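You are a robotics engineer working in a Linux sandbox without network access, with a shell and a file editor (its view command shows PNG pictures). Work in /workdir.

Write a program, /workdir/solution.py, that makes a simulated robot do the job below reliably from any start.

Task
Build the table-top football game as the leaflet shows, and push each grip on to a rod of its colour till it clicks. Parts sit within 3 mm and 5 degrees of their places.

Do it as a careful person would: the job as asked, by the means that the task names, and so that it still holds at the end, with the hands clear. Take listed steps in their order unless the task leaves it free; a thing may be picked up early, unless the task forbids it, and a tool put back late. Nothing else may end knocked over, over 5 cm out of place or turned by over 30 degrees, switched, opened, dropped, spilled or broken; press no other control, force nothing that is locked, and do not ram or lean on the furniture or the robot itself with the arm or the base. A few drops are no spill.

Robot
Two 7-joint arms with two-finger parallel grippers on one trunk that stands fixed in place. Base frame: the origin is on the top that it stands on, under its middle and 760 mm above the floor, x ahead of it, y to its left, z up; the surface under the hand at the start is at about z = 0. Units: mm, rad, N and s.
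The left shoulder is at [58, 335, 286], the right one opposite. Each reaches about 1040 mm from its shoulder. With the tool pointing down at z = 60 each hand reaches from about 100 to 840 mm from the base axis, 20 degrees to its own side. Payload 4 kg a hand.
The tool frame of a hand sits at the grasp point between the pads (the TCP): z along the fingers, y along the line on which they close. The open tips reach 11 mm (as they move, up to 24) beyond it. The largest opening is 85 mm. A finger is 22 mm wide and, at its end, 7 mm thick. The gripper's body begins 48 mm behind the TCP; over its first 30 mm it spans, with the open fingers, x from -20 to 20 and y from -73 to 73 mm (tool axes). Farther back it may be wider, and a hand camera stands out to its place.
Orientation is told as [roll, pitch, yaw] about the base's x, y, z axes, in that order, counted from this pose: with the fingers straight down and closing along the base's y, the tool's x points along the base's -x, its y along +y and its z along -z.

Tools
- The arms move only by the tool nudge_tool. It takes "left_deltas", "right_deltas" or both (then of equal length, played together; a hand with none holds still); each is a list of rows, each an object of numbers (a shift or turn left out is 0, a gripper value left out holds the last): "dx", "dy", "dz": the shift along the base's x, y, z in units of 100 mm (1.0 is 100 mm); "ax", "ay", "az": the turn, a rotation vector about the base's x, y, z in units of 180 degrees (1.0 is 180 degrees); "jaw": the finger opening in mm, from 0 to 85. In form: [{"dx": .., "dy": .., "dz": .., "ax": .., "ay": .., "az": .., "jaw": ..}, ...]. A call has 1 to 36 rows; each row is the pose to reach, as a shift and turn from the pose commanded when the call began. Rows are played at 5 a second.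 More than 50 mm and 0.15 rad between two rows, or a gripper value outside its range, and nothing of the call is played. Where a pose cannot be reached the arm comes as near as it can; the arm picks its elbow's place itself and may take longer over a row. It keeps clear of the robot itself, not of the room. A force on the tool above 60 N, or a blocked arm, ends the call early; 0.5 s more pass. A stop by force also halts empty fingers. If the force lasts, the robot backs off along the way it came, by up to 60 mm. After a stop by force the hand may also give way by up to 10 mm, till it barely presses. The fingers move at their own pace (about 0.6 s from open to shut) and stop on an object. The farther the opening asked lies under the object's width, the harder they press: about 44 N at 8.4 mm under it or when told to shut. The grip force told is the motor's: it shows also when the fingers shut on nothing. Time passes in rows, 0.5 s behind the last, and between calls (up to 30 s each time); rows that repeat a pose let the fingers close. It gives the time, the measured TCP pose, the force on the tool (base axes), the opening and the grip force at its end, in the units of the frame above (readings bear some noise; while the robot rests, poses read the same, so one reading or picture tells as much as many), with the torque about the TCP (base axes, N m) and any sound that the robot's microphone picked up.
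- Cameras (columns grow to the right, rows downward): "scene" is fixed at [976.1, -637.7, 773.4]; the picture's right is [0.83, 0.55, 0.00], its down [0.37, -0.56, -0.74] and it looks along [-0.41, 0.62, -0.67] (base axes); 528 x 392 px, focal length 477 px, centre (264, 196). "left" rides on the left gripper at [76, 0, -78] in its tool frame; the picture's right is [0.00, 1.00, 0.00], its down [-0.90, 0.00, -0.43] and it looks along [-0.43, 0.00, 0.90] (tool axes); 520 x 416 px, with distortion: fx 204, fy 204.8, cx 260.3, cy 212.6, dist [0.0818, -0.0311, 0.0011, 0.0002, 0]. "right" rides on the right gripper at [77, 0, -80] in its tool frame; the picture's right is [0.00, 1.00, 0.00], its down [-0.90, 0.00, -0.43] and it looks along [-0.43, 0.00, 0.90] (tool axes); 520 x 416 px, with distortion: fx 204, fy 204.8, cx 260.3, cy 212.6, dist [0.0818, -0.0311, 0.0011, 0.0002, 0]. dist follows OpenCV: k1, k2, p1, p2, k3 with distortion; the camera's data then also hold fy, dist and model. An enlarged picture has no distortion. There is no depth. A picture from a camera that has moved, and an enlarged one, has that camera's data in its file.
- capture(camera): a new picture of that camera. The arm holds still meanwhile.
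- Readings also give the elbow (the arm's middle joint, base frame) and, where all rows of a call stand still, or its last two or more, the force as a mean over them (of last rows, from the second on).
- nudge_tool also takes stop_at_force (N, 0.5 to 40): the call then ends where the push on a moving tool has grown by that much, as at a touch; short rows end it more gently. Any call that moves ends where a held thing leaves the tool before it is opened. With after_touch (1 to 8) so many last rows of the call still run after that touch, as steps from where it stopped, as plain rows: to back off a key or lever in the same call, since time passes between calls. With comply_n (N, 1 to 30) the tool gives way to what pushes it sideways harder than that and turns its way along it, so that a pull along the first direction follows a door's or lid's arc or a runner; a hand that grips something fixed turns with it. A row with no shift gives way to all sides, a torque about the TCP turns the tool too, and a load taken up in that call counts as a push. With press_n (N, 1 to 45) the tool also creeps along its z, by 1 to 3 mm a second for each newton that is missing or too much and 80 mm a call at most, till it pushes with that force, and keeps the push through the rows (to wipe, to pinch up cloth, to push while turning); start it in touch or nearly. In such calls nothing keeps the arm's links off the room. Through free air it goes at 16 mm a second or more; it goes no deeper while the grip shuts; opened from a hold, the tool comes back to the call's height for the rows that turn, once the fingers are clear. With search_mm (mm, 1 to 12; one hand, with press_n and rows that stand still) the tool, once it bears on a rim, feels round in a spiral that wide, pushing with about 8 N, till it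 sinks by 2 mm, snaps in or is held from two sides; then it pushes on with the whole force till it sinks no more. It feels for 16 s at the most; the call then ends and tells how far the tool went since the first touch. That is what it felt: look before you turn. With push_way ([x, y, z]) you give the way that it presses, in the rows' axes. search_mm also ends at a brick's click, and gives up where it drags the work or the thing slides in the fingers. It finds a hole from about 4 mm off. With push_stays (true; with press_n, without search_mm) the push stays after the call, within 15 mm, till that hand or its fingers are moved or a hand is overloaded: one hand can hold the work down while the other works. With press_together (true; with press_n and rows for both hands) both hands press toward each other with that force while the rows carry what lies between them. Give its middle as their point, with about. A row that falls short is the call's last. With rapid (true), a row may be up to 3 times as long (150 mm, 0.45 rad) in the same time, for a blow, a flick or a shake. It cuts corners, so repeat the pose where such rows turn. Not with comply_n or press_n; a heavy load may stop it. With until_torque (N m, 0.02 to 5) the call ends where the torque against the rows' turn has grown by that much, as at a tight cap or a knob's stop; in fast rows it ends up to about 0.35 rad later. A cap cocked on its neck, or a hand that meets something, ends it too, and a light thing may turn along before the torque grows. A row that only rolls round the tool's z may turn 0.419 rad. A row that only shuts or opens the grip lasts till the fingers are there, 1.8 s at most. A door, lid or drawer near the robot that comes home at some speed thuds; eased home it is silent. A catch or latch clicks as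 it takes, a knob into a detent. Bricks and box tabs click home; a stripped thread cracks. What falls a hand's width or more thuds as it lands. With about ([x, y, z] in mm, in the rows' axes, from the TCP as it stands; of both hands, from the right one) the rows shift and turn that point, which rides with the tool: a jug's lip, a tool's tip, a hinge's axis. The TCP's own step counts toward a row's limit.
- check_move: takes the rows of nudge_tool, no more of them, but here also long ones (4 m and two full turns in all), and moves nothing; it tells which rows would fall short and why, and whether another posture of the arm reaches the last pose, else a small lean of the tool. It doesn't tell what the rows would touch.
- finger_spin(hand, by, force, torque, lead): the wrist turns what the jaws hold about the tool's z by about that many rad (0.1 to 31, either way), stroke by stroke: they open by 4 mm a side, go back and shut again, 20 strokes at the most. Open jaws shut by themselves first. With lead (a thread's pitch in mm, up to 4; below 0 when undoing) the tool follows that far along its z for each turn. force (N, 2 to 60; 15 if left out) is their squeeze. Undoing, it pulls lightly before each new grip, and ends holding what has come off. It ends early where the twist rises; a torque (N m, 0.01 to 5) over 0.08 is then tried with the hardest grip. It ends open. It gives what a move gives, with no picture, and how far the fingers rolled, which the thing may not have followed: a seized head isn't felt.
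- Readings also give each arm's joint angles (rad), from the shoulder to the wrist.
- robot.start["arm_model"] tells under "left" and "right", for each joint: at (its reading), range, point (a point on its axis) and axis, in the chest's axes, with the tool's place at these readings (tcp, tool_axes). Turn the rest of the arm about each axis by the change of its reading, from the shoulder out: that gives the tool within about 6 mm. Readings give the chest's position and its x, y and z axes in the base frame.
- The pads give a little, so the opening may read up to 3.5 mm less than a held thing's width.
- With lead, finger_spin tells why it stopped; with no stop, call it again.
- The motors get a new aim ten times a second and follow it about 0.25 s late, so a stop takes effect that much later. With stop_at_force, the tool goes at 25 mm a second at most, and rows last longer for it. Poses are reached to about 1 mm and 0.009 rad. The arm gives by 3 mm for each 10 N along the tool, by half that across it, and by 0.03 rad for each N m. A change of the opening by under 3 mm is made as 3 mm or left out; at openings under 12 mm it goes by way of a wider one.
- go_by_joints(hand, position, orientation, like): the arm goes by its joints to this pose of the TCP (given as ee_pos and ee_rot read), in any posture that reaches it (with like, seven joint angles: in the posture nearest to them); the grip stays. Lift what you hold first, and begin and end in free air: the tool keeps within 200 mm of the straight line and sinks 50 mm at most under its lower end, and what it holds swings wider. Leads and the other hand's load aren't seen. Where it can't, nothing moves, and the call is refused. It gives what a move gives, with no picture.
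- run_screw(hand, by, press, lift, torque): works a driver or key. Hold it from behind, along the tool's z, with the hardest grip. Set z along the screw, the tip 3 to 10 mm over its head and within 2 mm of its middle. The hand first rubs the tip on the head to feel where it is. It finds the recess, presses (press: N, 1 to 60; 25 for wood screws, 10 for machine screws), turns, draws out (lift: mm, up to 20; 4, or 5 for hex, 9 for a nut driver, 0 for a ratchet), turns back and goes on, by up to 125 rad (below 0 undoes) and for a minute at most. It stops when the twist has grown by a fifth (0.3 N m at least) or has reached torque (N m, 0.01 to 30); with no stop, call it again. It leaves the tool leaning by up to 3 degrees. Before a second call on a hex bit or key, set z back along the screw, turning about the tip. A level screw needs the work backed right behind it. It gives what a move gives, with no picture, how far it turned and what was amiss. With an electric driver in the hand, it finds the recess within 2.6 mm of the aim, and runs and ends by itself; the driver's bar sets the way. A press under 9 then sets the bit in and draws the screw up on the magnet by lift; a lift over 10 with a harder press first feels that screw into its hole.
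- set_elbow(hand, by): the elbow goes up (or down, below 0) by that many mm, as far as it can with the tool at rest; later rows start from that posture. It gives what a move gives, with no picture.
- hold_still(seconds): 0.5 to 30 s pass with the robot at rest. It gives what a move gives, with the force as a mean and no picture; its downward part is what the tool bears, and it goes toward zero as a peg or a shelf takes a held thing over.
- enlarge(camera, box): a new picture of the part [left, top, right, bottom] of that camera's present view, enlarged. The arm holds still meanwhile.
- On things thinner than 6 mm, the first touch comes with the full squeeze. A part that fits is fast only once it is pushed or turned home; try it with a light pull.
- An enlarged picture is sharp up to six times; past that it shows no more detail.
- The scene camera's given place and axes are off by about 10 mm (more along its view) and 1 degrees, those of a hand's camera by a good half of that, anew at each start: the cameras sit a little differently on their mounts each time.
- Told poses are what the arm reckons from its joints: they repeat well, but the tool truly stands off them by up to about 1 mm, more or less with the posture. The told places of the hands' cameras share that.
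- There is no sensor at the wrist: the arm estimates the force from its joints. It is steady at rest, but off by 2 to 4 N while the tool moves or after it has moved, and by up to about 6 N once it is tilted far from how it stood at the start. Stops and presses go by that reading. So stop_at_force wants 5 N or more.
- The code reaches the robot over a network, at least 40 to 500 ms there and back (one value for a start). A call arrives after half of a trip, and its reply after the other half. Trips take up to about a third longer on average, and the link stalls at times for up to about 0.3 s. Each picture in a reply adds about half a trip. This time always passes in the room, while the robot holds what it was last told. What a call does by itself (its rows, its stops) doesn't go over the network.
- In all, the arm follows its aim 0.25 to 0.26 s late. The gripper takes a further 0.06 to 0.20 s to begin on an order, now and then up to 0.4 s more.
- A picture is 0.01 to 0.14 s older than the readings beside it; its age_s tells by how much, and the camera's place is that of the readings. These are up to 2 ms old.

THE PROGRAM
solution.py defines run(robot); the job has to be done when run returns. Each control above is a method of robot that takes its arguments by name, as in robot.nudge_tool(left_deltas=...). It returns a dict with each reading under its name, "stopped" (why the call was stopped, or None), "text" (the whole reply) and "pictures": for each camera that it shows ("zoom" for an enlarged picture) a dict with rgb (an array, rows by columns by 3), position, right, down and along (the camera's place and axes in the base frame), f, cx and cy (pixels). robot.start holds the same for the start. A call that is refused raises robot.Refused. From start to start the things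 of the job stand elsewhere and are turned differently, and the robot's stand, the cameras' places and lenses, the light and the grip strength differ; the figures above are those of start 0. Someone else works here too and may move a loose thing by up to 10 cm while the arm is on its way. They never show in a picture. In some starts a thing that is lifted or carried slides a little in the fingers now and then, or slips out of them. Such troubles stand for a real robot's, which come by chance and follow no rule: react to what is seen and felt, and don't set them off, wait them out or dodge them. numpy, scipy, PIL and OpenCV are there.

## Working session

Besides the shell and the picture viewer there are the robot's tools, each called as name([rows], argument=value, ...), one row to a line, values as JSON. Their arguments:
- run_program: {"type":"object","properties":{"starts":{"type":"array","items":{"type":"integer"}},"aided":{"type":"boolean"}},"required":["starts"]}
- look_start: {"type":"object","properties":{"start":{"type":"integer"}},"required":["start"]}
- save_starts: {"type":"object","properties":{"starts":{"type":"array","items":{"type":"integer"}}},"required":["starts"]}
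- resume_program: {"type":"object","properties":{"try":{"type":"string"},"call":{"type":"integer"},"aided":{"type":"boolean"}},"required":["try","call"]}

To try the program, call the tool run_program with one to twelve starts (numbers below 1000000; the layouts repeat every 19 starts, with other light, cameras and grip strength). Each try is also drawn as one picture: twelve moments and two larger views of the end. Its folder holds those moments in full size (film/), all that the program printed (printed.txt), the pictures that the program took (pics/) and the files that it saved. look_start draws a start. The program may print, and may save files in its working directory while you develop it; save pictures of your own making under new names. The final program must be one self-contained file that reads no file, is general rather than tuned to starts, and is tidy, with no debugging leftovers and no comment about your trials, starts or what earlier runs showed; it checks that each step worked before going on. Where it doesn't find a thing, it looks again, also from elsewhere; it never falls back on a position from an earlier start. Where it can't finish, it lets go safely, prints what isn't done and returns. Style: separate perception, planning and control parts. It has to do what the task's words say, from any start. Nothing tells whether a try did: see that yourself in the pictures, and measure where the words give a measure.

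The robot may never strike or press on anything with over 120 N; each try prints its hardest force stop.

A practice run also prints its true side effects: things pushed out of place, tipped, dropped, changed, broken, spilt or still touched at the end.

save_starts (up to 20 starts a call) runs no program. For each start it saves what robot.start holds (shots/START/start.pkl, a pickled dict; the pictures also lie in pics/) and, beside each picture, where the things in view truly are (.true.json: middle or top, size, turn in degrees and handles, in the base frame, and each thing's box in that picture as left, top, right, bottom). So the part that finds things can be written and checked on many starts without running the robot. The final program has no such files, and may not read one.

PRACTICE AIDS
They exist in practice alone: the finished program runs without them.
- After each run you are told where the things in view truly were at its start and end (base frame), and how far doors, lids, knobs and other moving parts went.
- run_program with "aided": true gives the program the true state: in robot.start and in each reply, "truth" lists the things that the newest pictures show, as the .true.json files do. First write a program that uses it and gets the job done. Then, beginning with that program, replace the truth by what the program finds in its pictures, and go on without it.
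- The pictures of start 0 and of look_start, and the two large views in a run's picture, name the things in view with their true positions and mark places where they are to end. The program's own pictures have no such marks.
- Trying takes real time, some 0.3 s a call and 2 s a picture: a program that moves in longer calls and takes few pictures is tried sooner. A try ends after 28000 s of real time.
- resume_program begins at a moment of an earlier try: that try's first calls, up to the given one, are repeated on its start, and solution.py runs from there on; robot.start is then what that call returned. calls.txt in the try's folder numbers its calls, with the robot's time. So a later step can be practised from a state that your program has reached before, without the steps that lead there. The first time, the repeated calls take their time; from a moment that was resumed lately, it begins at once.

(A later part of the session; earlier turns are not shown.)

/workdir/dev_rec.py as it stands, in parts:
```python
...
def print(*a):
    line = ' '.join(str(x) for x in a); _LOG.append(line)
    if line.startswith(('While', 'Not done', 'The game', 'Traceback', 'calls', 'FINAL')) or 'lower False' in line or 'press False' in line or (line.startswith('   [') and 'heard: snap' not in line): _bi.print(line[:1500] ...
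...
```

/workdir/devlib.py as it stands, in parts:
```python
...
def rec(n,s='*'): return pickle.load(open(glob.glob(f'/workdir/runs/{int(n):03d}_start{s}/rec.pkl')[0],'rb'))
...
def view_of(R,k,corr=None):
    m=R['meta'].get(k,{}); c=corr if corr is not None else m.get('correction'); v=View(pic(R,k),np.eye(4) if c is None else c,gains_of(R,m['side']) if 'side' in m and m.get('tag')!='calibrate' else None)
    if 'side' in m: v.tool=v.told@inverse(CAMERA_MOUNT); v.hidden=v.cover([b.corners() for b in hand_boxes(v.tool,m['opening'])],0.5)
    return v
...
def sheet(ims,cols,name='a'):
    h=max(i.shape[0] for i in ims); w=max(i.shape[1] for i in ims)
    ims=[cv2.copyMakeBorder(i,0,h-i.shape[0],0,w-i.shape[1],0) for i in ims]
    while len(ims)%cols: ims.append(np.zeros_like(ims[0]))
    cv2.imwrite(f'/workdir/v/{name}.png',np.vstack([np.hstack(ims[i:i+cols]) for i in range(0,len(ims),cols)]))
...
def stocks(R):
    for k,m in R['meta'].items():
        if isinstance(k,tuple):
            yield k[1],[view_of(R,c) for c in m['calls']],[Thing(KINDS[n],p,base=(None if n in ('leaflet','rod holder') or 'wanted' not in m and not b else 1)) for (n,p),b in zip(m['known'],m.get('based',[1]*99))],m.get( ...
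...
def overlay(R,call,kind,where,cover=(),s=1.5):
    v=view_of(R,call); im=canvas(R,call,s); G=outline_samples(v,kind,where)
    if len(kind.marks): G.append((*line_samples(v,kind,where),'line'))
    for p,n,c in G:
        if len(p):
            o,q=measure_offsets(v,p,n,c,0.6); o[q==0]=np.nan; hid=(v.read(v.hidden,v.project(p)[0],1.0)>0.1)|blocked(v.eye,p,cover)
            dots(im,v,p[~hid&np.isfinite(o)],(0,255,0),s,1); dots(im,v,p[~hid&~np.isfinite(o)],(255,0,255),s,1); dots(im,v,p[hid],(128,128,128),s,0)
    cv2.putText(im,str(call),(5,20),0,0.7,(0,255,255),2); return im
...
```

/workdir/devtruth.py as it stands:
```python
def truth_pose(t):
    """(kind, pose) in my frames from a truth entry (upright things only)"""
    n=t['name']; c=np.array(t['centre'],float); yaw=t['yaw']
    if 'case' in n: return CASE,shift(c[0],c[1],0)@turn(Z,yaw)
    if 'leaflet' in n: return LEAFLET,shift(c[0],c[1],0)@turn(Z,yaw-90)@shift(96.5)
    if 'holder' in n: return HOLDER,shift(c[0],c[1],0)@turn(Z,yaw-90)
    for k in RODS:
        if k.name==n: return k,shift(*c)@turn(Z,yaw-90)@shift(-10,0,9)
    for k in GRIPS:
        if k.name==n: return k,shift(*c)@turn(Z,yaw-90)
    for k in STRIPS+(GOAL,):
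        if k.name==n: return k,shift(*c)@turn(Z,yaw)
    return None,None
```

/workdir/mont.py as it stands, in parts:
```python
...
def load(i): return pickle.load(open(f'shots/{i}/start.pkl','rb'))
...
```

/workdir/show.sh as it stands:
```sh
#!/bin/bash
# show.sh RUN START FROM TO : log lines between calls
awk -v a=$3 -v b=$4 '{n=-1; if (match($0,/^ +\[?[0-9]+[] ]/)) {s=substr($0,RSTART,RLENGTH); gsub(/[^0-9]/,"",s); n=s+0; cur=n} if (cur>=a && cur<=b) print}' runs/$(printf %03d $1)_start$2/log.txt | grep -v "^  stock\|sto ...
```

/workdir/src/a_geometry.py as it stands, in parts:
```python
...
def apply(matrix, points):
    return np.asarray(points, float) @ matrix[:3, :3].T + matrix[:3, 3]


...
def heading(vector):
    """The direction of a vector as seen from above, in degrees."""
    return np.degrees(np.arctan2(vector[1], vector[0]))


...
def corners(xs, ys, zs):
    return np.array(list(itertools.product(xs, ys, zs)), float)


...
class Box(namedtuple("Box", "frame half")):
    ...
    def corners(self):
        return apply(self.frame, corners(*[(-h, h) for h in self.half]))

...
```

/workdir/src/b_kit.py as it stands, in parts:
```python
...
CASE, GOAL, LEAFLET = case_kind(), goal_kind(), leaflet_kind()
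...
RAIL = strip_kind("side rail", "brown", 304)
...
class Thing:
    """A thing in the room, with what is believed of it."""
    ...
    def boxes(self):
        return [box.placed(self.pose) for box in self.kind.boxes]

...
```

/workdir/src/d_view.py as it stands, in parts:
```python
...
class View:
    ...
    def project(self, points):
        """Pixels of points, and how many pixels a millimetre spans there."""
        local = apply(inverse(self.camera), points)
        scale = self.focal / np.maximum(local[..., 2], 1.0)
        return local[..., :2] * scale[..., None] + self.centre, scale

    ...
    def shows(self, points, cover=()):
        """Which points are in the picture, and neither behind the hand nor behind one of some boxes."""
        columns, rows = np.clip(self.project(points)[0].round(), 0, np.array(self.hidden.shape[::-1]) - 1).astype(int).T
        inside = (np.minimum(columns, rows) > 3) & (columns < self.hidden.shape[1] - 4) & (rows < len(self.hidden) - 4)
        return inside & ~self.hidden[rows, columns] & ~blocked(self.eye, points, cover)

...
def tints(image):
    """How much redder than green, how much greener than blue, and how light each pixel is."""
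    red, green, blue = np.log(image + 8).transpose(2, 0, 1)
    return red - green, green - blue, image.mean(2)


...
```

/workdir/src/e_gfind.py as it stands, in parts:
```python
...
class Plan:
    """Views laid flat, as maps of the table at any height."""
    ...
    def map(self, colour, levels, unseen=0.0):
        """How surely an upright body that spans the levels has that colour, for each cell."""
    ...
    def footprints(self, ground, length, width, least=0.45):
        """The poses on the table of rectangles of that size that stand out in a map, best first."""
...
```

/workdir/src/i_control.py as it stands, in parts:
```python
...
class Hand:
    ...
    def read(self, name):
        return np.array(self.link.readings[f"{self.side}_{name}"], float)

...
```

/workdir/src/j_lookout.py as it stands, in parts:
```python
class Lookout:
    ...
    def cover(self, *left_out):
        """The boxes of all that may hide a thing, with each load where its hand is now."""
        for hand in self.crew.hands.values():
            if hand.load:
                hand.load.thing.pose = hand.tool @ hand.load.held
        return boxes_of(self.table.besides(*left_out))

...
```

```bash
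cd /workdir; ./show.sh 23 17 40 120 230 | head -40; echo ------; ./show.sh 23 10 128 140 260;  ./show.sh 23 10 172 182 260; echo -----; ./show.sh 23 9 165 235 230; grep -h "^  stock" runs/023_start17/log.txt | cut -c1-420
```

```text
 64 check_loose red grip s0.89 v1.00 d[ 1. 0.1 -0.1 -0. -0. 0.4] err(0.4 -1.5 -0.2|0.1)
 64 check_loose red grip s0.48 v1.00 d[ 1.9 -0.1 -0.1 0. 0. 0.4] err(-2.5 -1.5 -0.2|-179.9)
 took right cost 0.1 lean 0 open +14 width 15.5 to [375. 50. 8.]
 69 check_load red grip s0.90 v0.43 d[ 0.1 -0.1 -0.2 0. -0.2 0. ] err(-0.2 -1.4 0.3|-0.1)
 lower True [ 0.11 -0.3 -0.35] [ 0.3 -1.2 2.9]
== fitting the goal call 74 t 206
 77 check_loose goal s0.89 v1.00 d[ 0.2 -0.7 0.5 0. -0.2 1.6] err(-1.2 0.6 0.2|-0.3)
 77 check_loose goal s0.59 v1.00 d[-0.1 0.7 0.2 -0. 0.1 1.6] err(-1.2 0.6 -0.1|179.7)
 [78 nudge_tool] stopped in row 17 (left hand): the force on the tool changed by as much as was asked; the commanded pose now lies on the row's line, as far along as the tool got | stopped in row 17 (left hand): the force on the t
While fitting the goal: the fingers did not get hold of the goal.
 85 refind_case case s0.99 v1.00 d[ 0.4 0.4 -0.2 0. 0.2 0. ] err(-0.6 -0.6 -0.2|0.0)
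 120 check_loose goal s0.29 v1.00 d[-1. -1.8 2.2 -0.1 -0.1 6. ] err(-2.2 -0.4 2.0|6.1)
 120 check_loose goal s0.38 v1.00 d[4. 0.7 0.1 0. 0. 0.3] err(-5.2 0.6 -0.2|-179.6)
While fitting the goal: the goal is not where it was.
------
 133 sits blue defence rod s0.68 v0.89 d[ 0.1 -0.2 -0.1 0.3 0. -0. ] err(2.0 1.0 0.1|-0.1)
== fitting the side rail call 133 t 327
 136 check_loose side rail s0.66 v1.00 d[-0.6 -0.1 -0.3 -0. -0. 0. ] err(1.2 -1.1 -0.4|-0.1)
 [137 nudge_tool] stopped in row 20 (left hand): the force on the tool changed by as much as was asked; the commanded pose now lies on the row's line, as far along as the tool got | stopped in row 20 (left hand): the force on the tool changed by as much as was
While fitting the side rail: the fingers did not get hold of the side rail.
 179 check_loose side rail s0.63 v1.00 d[-0. -0.2 -0.2 0. -0. -0. ] err(1.4 -0.3 -0.1|0.2)
 [180 nudge_tool] stopped in row 20 (left hand): the force on the tool changed by as much as was asked; the commanded pose now lies on the row's line, as far along as the tool got | stopped in row 20 (left hand): the force on the tool changed by as much as was
While fitting the side rail: the fingers did not get hold of the side rail.
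-----
 167 check_case case s0.98 v0.76 d[ 0.3 0.1 0.1 0. -0.1 -0. ] err(0.7 -0.4 -0.0|0.1)
 169 check_load side rail s0.74 v0.44 d[ 0.1 0. 0.2 -0.1 0.3 0. ] err(-0.5 -0.6 -1.1|0.1 tilt 1)
 172 check_load side rail s0.79 v0.44 d[-0. -0. 0.2 -0.1 0.1 0. ] err(-0.5 0.1 -1.6|0.0 tilt 1)
 lower True [-0.02 -0.39 -0.51] [-0.4 0.4 3. ]
 177 sits side rail s0.78 v0.88 d[ 1.5 0. -0.2 0. -0. -0. ] err(-1.9 -0.5 -0.3|0.1)
== fitting the side rail call 177 t 437
 179 check_loose side rail s0.75 v1.00 d[ 0.8 0. -0.1 -0. -0. 0. ] err(0.7 -0.5 -0.2|-0.1)
 took left cost 0.1 lean 0 open +14 width 16.1 to [395. 25. 60.]
 [183 nudge_tool] stopped in row 8 (left hand): the held thing left the tool; the commanded pose is now the measured one | stopped in row 8 (left hand): the held thing left the tool; the commanded pose is now the measured one
While fitting the side rail: the left hand did not get to [356. 45. 215.]: stopped in row 8 (left hand): the held thing left the tool; the commanded pose is now the measured one.
 190 refind_case case s0.99 v0.88 d[-0.3 -0.1 -0.3 0. 0.1 -1.1] err(-1.3 -1.1 -0.3|-0.1)
 207 check_loose side rail s0.80 v1.00 d[-0.6 0.3 -0.1 0. -0. 0. ] err(0.3 -0.6 -0.3|-0.3 tilt 180)
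While fitting the side rail: the fingers did not get hold of the side rail.
 216 refind_case case s0.99 v0.88 d[-0.5 0. -0.3 0. 0.2 -0.1] err(-1.5 -1.0 -0.3|-0.1)
 233 check_loose side rail s0.76 v1.00 d[ 0.5 0.2 -0.2 0. 0. -0. ] err(1.1 -52.9 -0.3|7.5 tilt 180)
 took left cost 0.1 lean 0 open +14 width 16.1 to [396. 24. 60.]
  stock leaflet(0.2 1.4 -0.2|0.0) reddefe(1.1 -2.0 -0.0|-0.2) redatta(0.6 -1.6 -0.0|-0.1) bluedef(-1.0 2.4 -0.0|-0.1) blueatt(-1.2 1.3 0.0|-0.3) rodhold(1.0 -1.4 0.0|-0.3) goal(-2.0 1.3 -0.2|-0.2) goal(-1.3 1.3 -0.3|-1.9) siderai(1.4 0.7 -0.1|-0.1) redendb(1.5 1.4 0.0|0.2) blueend(2.1 1.4 -0.0|0.1) redgrip(-0.6 -1.6 -0.1|-0.3) redgrip(0.9 -1.6 -0.1|-179.8) bluegri(-0.1 1.5 -0.0|-179.8) bluegri(-0.5 1.4 -0.1|-0.0)
  stock siderai(1.6 0.5 -0.4|0.1)
  stock leaflet(2.5 -8.0 0.0|0.0) reddefe(0.8 -2.3 -0.0|-0.2) bluedef(-0.3 2.7 0.0|-0.3) blueatt(-0.4 1.5 -0.0|-0.4) rodhold(0.2 -2.0 0.0|-0.3) goal(-1.2 1.3 -0.2|0.1) goal(-1.7 1.6 -0.2|0.1) siderai(0.9 0.4 -0.2|-0.1) siderai(1.8 1.2 -0.1|-0.1) redendb(1.3 1.3 0.1|0.3) blueend(1.6 1.3 -0.1|0.1) redgrip(-1.8 -1.0 -0.1|1.0) redgrip(0.0 -1.9 -0.1|179.5) bluegri(-0.7 1.6 -0.1|0.3) bluegri(-1.4 1.5 -0.1|-179.8)
  stock 
  stock leaflet(-0.2 0.8 -0.4|-0.0) reddefe(0.6 -2.5 -0.0|-0.4) bluedef(-1.0 2.5 -0.0|-0.2) blueatt(-1.5 1.5 -0.0|-0.2) rodhold(1.0 42.8 0.0|-0.4) goal(-1.6 1.0 -0.2|-0.1) goal(-2.1 1.3 -0.2|0.0) siderai(1.3 2.0 -0.3|0.3) siderai(1.4 1.4 -0.2|-0.1) redendb(1.2 2.2 -0.2|0.0) blueend(2.1 1.7 0.0|0.1) redgrip(0.3 -1.5 -0.1|179.3) redgrip(-1.3 -0.7 -0.2|0.3) bluegri(-1.8 1.4 -0.0|-179.7) bluegri(-0.8 1.3 -0.1|0.2)
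  stock redatta(0.5 -1.8 -0.0|-0.2)
  stock leaflet(1.7 -3.3 -0.7|0.0) reddefe(0.5 2.4 -0.1|-0.6) bluedef(-0.9 2.6 -0.0|-0.2) blueatt(-0.8 1.6 -0.0|-0.2) rodhold(0.7 2.7 0.0|-0.6) goal(-1.6 0.8 -0.3|-0.3) goal(-1.4 1.4 -0.4|0.7) siderai(0.1 1.3 -0.3|-0.2) siderai(0.5 1.1 -0.3|0.1) redendb(2.0 1.1 -0.1|-0.1) blueend(2.3 1.2 -0.2|0.0) redgrip(-1.8 -0.4 -0.2|1.5) redgrip(-0.1 -1.7 -0.1|-179.2) bluegri(-0.8 1.5 0.0|-180.0) bluegri(-0.7 1.6 -0.0|0.2)
  stock redatta(0.7 -1.6 -0.0|-0.4)
  stock leaflet(1.9 -2.2 -0.7|0.0) reddefe(0.2 -2.2 0.0|-0.3) bluedef(-1.1 2.3 -0.1|-0.1) blueatt(-0.7 1.4 0.0|-0.2) rodhold(0.5 -1.5 0.0|-0.2) goal(-1.7 1.2 -0.1|0.4) goal(-1.9 1.5 -0.3|0.0) siderai(1.9 2.0 0.0|-0.3) redendb(1.3 1.2 0.0|0.1) blueend(1.8 1.4 -0.1|0.1) redgrip(-1.2 -0.2 -0.2|1.4) redgrip(-0.4 -1.5 -0.1|-179.4) bluegri(-0.8 1.5 -0.1|0.0) bluegri(-0.7 1.5 0.0|179.8)
  stock siderai(1.4 2.0 0.0|0.2)
```

```bash
cd /workdir && cat > /tmp/p.py <<'EOF'
exec(open('/workdir/devlib.py').read())
def tr(R,k,name): return [(t['centre'],t['yaw'],t['tilt']) for t in R['log'][k-1][2].get('truth',[]) if name in t['name']]
def show(R,ks,name):
    for k in ks:
        n,kw,r=R['log'][k-1]; s='left'
        print(k,n,np.array(r[s+'_ee_pos']),np.array(r[s+'_ee_rot']),np.array(r[s+'_ft_force']),r[s+'_width'],len(kw.get('left_deltas',[])),tr(R,k,name))
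R=rec(23,17); show(R,[76,77,78,79,80,119,120],'goal')
R2=rec(23,10); show(R2,[135,136,137,138,179,180],'side rail')
R3=rec(23,9); show(R3,[206,207,208,209,210,233],'side rail')
f=[f for f in R['fits'] if f['call']==120]
g=[f for f in R2['fits'] if f['call']==136]
sheet([overlay(R,120,GOAL,f[1]['pose'],s=1.2),overlay(R,77,GOAL,[f for f in R['fits'] if f['call']==77][0]['pose'],s=1.2),overlay(R2,136,RAIL,g[0]['pose'],s=1.2)],3)
EOF
python3 /tmp/p.py
```

```text
76 go_by_joints [424.8 387.  130.6] [-0.   -0.   -1.69] [0.7 1.5 1. ] 85.1 0 [([424.0, 372.0, 21.0], 85.0, 0), ([334.0, 438.0, 21.0], 84.0, 0)]Traceback (most recent call last):
  File "/tmp/p.py", line 7, in <module>
    R=rec(23,17); show(R,[76,77,78,79,80,119,120],'goal')
                  ~~~~^^^^^^^^^^^^^^^^^^^^^^^^^^^^^^^^^^^
  File "/tmp/p.py", line 6, in show
    print(k,n,np.array(r[s+'_ee_pos']),np.array(r[s+'_ee_rot']),np.array(r[s+'_ft_force']),r[s+'_width'],len(kw.get('left_deltas',[])),tr(R,k,name))
                       ~^^^^^^^^^^^^^
KeyError: 'left_ee_pos'
```

View /workdir/v/a.png

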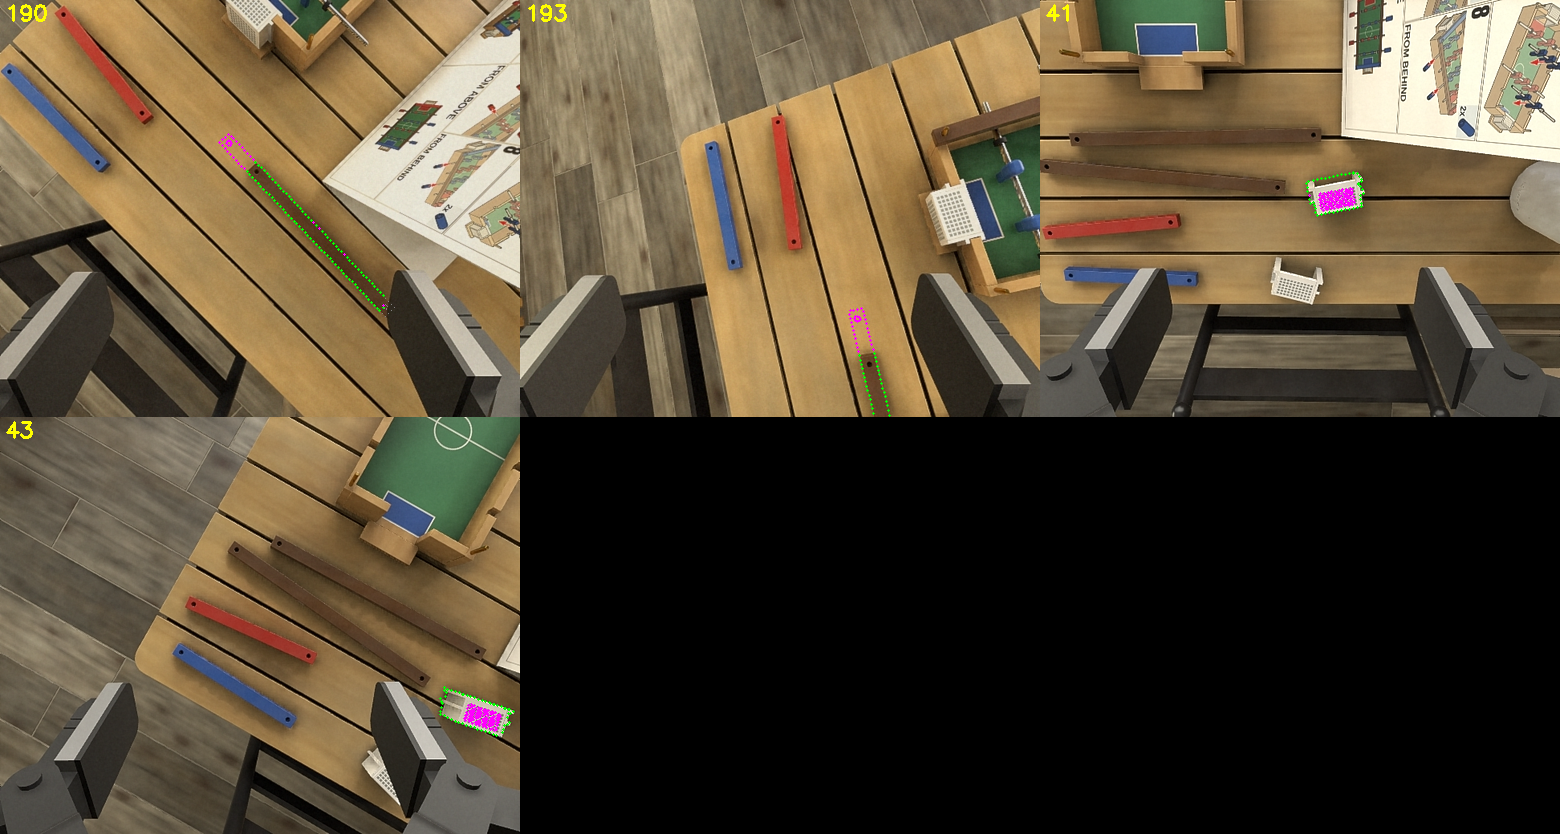

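```bash
cd /workdir && sed -i "s/        print(k,n,np.array(r\[s/        if n=='enlarge': print(k,tr(R,k,name)); continue\n        print(k,n,np.array(r[s/" /tmp/p.py && python3 /tmp/p.py
```

```text
76 go_by_joints [424.8 387.  130.6] [-0.   -0.   -1.69] [0.7 1.5 1. ] 85.1 0 [([424.0, 372.0, 21.0], 85.0, 0), ([334.0, 438.0, 21.0], 84.0, 0)]
77 [([424.0, 372.0, 21.0], 85.0, 0), ([334.0, 438.0, 21.0], 84.0, 0)]
78 nudge_tool [425.6 386.8  57. ] [-0.   -0.   -1.67] [ 0.8 -0.9  3.5] 69.6 19 [([363.0, 382.0, 20.0], 85.0, 0), ([334.0, 438.0, 21.0], 84.0, 0)]
79 nudge_tool [425.5 387.   57. ] [-0.   -0.   -1.67] [ 0.8 -0.7  3. ] 69.6 1 [([363.0, 382.0, 20.0], 85.0, 0), ([334.0, 438.0, 21.0], 84.0, 0)]
80 nudge_tool [424.7 387.4 152. ] [ 0.    0.   -1.67] [0.9 0.8 0. ] 69.2 7 [([363.0, 382.0, 21.0], 85.0, 0), ([334.0, 438.0, 21.0], 84.0, 0)]
119 go_by_joints [362.7 396.8 131.1] [ 0.    0.   -1.66] [0.2 1.2 1.6] 85.1 0 [([363.0, 382.0, 21.0], 85.0, 0), ([334.0, 438.0, 21.0], 84.0, 0)]
120 [([363.0, 382.0, 21.0], 85.0, 0), ([334.0, 438.0, 21.0], 84.0, 0)]
135 go_by_joints [620.5 317.6 120. ] [ 0.    0.01 -3.1 ] [ 0.1 -0.4 -0.1] 85.1 0 [([511.0, 258.0, 6.0], -178.0, 0), ([561.0, 314.0, 6.0], -177.0, 0)]
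136 [([511.0, 258.0, 6.0], -178.0, 0), ([561.0, 314.0, 6.0], -177.0, 0)]
137 nudge_tool [620.1 317.4  35. ] [ 0.01  0.   -3.09] [ 1.6 -0.3  1.8] 29.7 20 [([511.0, 258.0, 6.0], -178.0, 0), ([500.0, 287.0, 6.0], -177.0, 0)]
138 nudge_tool [620.4 317.3  35. ] [ 0.01  0.   -3.09] [ 1.8 -0.5  1.4] 29.7 1 [([511.0, 258.0, 6.0], -178.0, 0), ([500.0, 287.0, 6.0], -177.0, 0)]
179 [([511.0, 258.0, 6.0], -178.0, 0), ([500.0, 287.0, 6.0], -177.0, 0)]
180 nudge_tool [559.4 290.3  29.4] [ 0.    0.   -3.09] [-2.9 -1.4  2.9] 30.0 20 [([511.0, 258.0, 6.0], -178.0, 0), ([500.0, 287.0, 6.0], -177.0, 0)]
206 go_by_joints [471.6 256.1 120.1] [0.01 0.   2.73] [ 0.9 -0.2  1. ] 85.2 0 [([555.0, 26.0, 60.0], 90.0, 0), ([417.0, 278.0, 6.0], 157.0, 180)]
207 [([555.0, 26.0, 60.0], 90.0, 0), ([417.0, 278.0, 6.0], 157.0, 180)]
208 nudge_tool [472.3 255.2  25.8] [0.   0.   2.73] [-0.4  0.1  2.1] 30.4 20 []
209 nudge_tool [472.2 255.3  25.8] [0.   0.   2.73] [-0.4  0.2  2.1] 6.8 1 []
210 nudge_tool [472.2 255.3  25.7] [0.   0.   2.73] [-0.4  0.1  2.1] 29.4 1 []
233 []
```

View /workdir/v/a.png

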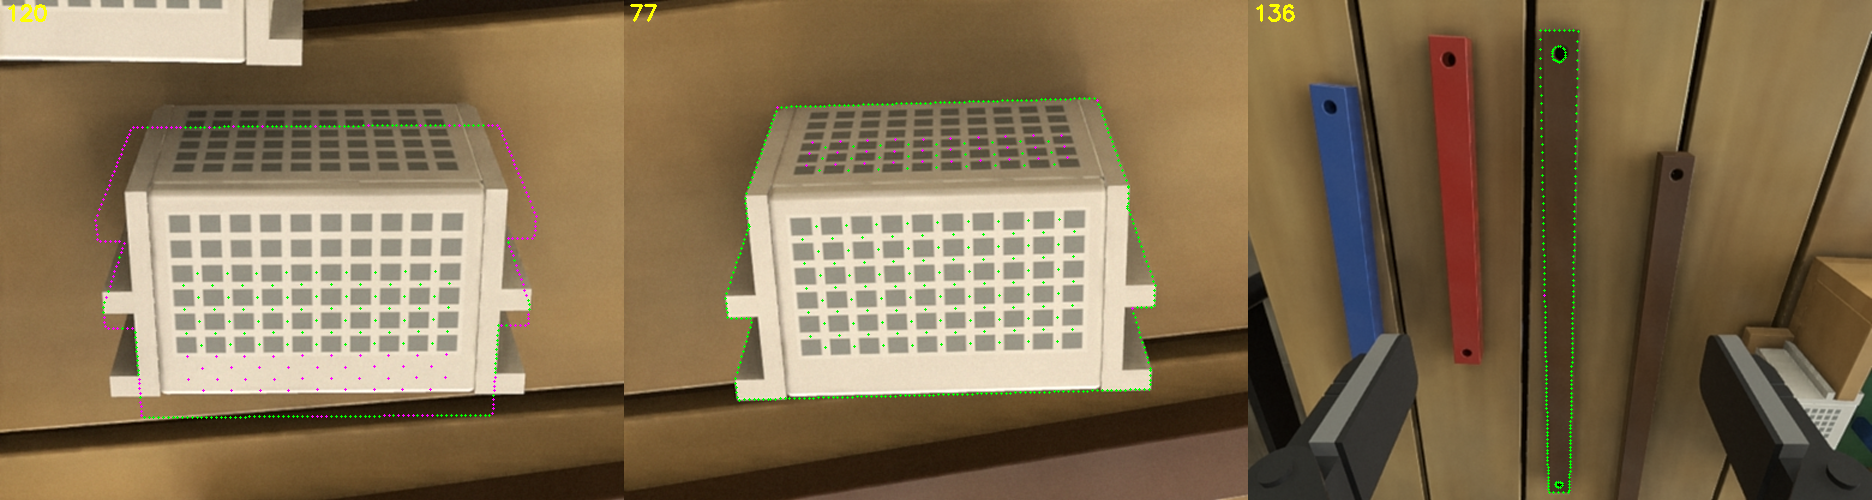

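```bash
cd /workdir && grep -h "^  stock" runs/023_start10/log.txt | cut -c1-200; cat > /tmp/p.py <<'EOF'
exec(open('/workdir/devlib.py').read())
R=rec(23,17)
for k,P in ((120,[(150,125),(250,95),(260,250),(250,50),(90,130),(460,150),(450,260),(425,200)]),(77,[(130,125),(250,90),(250,50),(90,130)])):
    v=view_of(R,k); w,y,l=tints(v.image)
    print(k,v.gains,[(p,round(float(w[p[1],p[0]]+y[p[1],p[0]]),2),round(float(w[p[1],p[0]]),2),int(l[p[1],p[0]])) for p in P])
v=view_of(R,120); w,y,l=tints(v.image)
a=cv2.applyColorMap(np.clip((w+y)*255,0,255).astype(np.uint8),cv2.COLORMAP_JET)
R2=rec(23,10); S=list(stocks(R2)); k,V,known,least,T=S[1]
P=Plan(V,known); g=P.map('brown',[6,12],unseen=0.3); c=((np.array([500,280])-P.origin)/2).astype(int)
m=cv2.resize((g[c[1]-70:c[1]+70,c[0]-100:c[0]+100]*255).astype(np.uint8),None,fx=2.6,fy=2.6)
print([ (f[:2,3].round(),round(heading(f[:3,0]))) for f in P.footprints(g,304,16,0.35)])
sheet([a,cv2.cvtColor(m,cv2.COLOR_GRAY2BGR)],2)
EOF
python3 /tmp/p.py
```

```text
  stock leaflet(0.1 3.0 -0.9|-0.0) reddefe(-0.3 -1.5 0.0|-0.1) redatta(-0.9 -0.7 -0.0|-0.0) bluedef(0.5 0.9 -0.0|-0.3) blueatt(1.4 1.0 0.0|-0.3) rodhold(-0.5 -1.1 0.0|-0.0) goal(1.0 1.3 -0.3|0.2) goal
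  stock leaflet(-0.5 -5.0 0.0|1.0) siderai(1.4 -0.6 0.1|0.2) redendb(1.5 -0.8 -0.1|-0.1) blueend(0.9 -0.3 0.0|-0.1) redgrip(-0.7 -0.7 -0.2|0.3) redgrip(-1.9 -0.7 0.0|-180.0) bluegri(-1.1 1.0 -0.0|-179
  stock rodhold(-0.7 0.8 -0.9|-0.1)
  stock leaflet(-0.7 0.2 2.7|0.1) rodhold(-4.7 3.1 -0.4|89.9) siderai(1.7 -0.1 0.0|0.4) siderai(1.8 1.0 0.0|-0.3) redendb(1.4 0.0 -0.3|-0.2) blueend(1.4 -0.1 -0.1|-0.1) redgrip(-0.7 -0.6 -0.1|0.3) red
120 [0.91 0.91 0.94] [((150, 125), 0.22, 0.09, 84), ((250, 95), 0.27, 0.08, 49), ((260, 250), 0.11, 0.05, 176), ((250, 50), 0.14, 0.07, 187), ((90, 130), 0.55, 0.21, 63), ((460, 150), 0.56, 0.2, 115), ((450, 260), 0.57, 0.21, 116), ((425, 200), 0.32, 0.12, 102)]
77 [0.91 0.91 0.94] [((130, 125), 0.33, 0.14, 112), ((250, 90), 0.3, 0.12, 96), ((250, 50), 0.61, 0.23, 74), ((90, 130), 0.59, 0.25, 75)]
[(array([498., 290.]), 3)]
```

View /workdir/v/a.png

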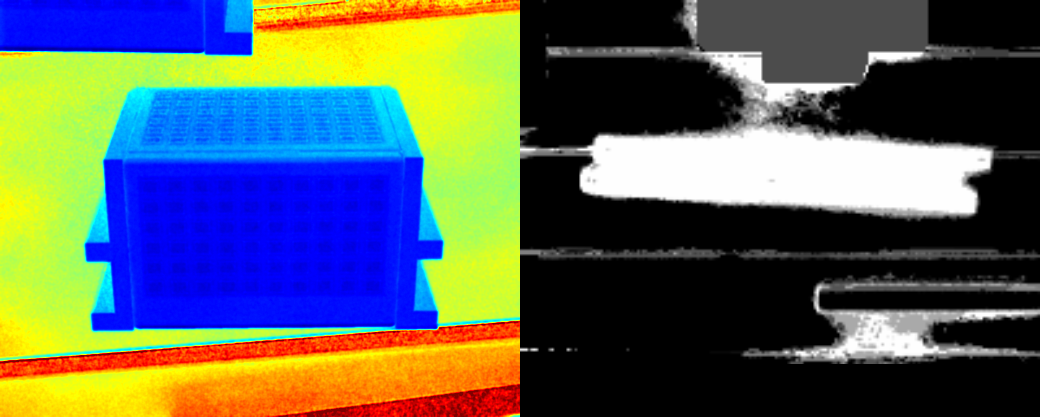

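```bash
cd /workdir && cat > /tmp/p.py <<'EOF'
exec(open('/workdir/devlib.py').read())
A=[];B=[]
for f in sorted(glob.glob('runs/02[0-3]_start*/rec.pkl')):
    R=pickle.load(open(f,'rb')); a=[];b=[]
    for k,V,known,least,T in list(stocks(R))[:2]:
        for c,v in zip(R['meta']['stock',k]['calls'],V):
            tt=R['log'][c-1][2].get('truth',[]); w,y,l=tints(v.image); lay=np.dstack([w,y,l])
            others=[b_.corners() for t in tt for kd,p in [truth_pose(t)] if kd for b_ in Thing(kd,p).boxes()]
            free=~v.cover(others,4)&~v.hidden
            for t in tt:
                kd,p=truth_pose(t)
                if kd is RAIL and p[2,3]<8 and t['tilt']==0:
                    q=apply(p,corners(np.arange(-120,121,10),(-3,0,3),[6])); q=q[v.shows(q)]
                    if len(q): a.append(v.read(lay,v.project(q)[0]))
                    q=apply(p,corners(np.arange(-120,121,10),(-20,-15,15,20),[-6])); q=q[v.shows(q)]
                    if len(q): px=v.project(q)[0]; b.append(v.read(lay,px)[v.read(free,px)>0.99])
    if a:
        a=np.vstack(a); b=np.vstack(b); A.append(a); B.append(b); d=b[b[:,2]<100]
        print(f[5:17],'top d',np.percentile(a[:,0]-a[:,1],[5,50,95]),'l',np.percentile(a[:,2],[5,50,95]).round(),'| dark table d',np.percentile(d[:,0]-d[:,1],[5,50,90,97]),'l',np.percentile(d[:,2],[5,50]).round())
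A=np.vstack(A);B=np.vstack(B)
im=np.zeros((400,600,3),np.float32)
for ch,D in ((2,A),(1,B)):
    h=np.histogram2d(D[:,2],D[:,0]-D[:,1],(200,300),((0,200),(-0.5,0.25)))[0]; im[...,ch]=cv2.resize(np.log1p(h)/np.log1p(h.max())*255,(600,400))
for l in range(10,200): im[2*l,int(np.clip((0.25*np.log(l/138+0.01)+0.5)*800,0,599))]=255
for d in (-0.2,-0.1,0): im[::4,int((d+0.5)*800)]=(255,0,0)
cv2.imwrite('v/a.png',im.astype(np.uint8))
EOF
OMP_NUM_THREADS=1 python3 /tmp/p.py
```

```text
020_start1/r top d [-0.05 -0.01  0.03] l [59. 66. 73.] | dark table d [-0.2  -0.17 -0.15 -0.13] l [80. 90.]
020_start12/ top d [-0.05 -0.01  0.02] l [56. 63. 70.] | dark table d [-0.22 -0.17 -0.15 -0.14] l [34. 88.]
020_start6/r top d [-0.05  0.    0.08] l [64. 69. 85.] | dark table d [-0.19 -0.16 -0.12 -0.11] l [73. 92.]
020_start8/r top d [-0.06 -0.01  0.03] l [53. 58. 67.] | dark table d [-0.21 -0.18 -0.15 -0.14] l [58. 76.]
021_start11/ top d [-0.04  0.01  0.04] l [54. 66. 75.] | dark table d [-0.2  -0.17 -0.14 -0.12] l [56. 88.]
021_start12/ top d [-0.05 -0.01  0.03] l [54. 60. 65.] | dark table d [-0.18 -0.16 -0.14 -0.13] l [68. 91.]
021_start13/ top d [-0.07 -0.02  0.02] l [63. 71. 76.] | dark table d [-0.18 -0.16 -0.14 -0.14] l [80. 94.]
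021_start15/ top d [-0.06 -0.    0.06] l [50. 63. 72.] | dark table d [-0.23 -0.18 -0.14 -0.11] l [34. 87.]
021_start16/ top d [-0.06 -0.    0.05] l [61. 67. 76.] | dark table d [-0.19 -0.16 -0.14 -0.13] l [75. 93.]
021_start4/r top d [-0.05 -0.    0.02] l [55. 66. 72.] | dark table d [-0.21 -0.18 -0.16 -0.15] l [63. 82.]
021_start5/r top d [-0.05  0.    0.05] l [59. 66. 78.] | dark table d [-0.2  -0.17 -0.14 -0.12] l [42. 85.]
021_start8/r top d [-0.07 -0.02  0.01] l [56. 61. 67.] | dark table d [-0.22 -0.18 -0.16 -0.15] l [61. 81.]
023_start10/ top d [-0.06 -0.    0.03] l [52. 59. 72.] | dark table d [-0.2  -0.16 -0.14 -0.12] l [57. 86.]
023_start14/ top d [-0.06 -0.    0.03] l [55. 61. 68.] | dark table d [-0.2  -0.17 -0.14 -0.1 ] l [31. 85.]
023_start17/ top d [-0.06 -0.01  0.04] l [56. 63. 69.] | dark table d [-0.2  -0.16 -0.12 -0.09] l [53. 86.]
023_start9/r top d [-0.06 -0.01  0.03] l [59. 67. 76.] | dark table d [-0.19 -0.17 -0.14 -0.13] l [43. 93.]
```

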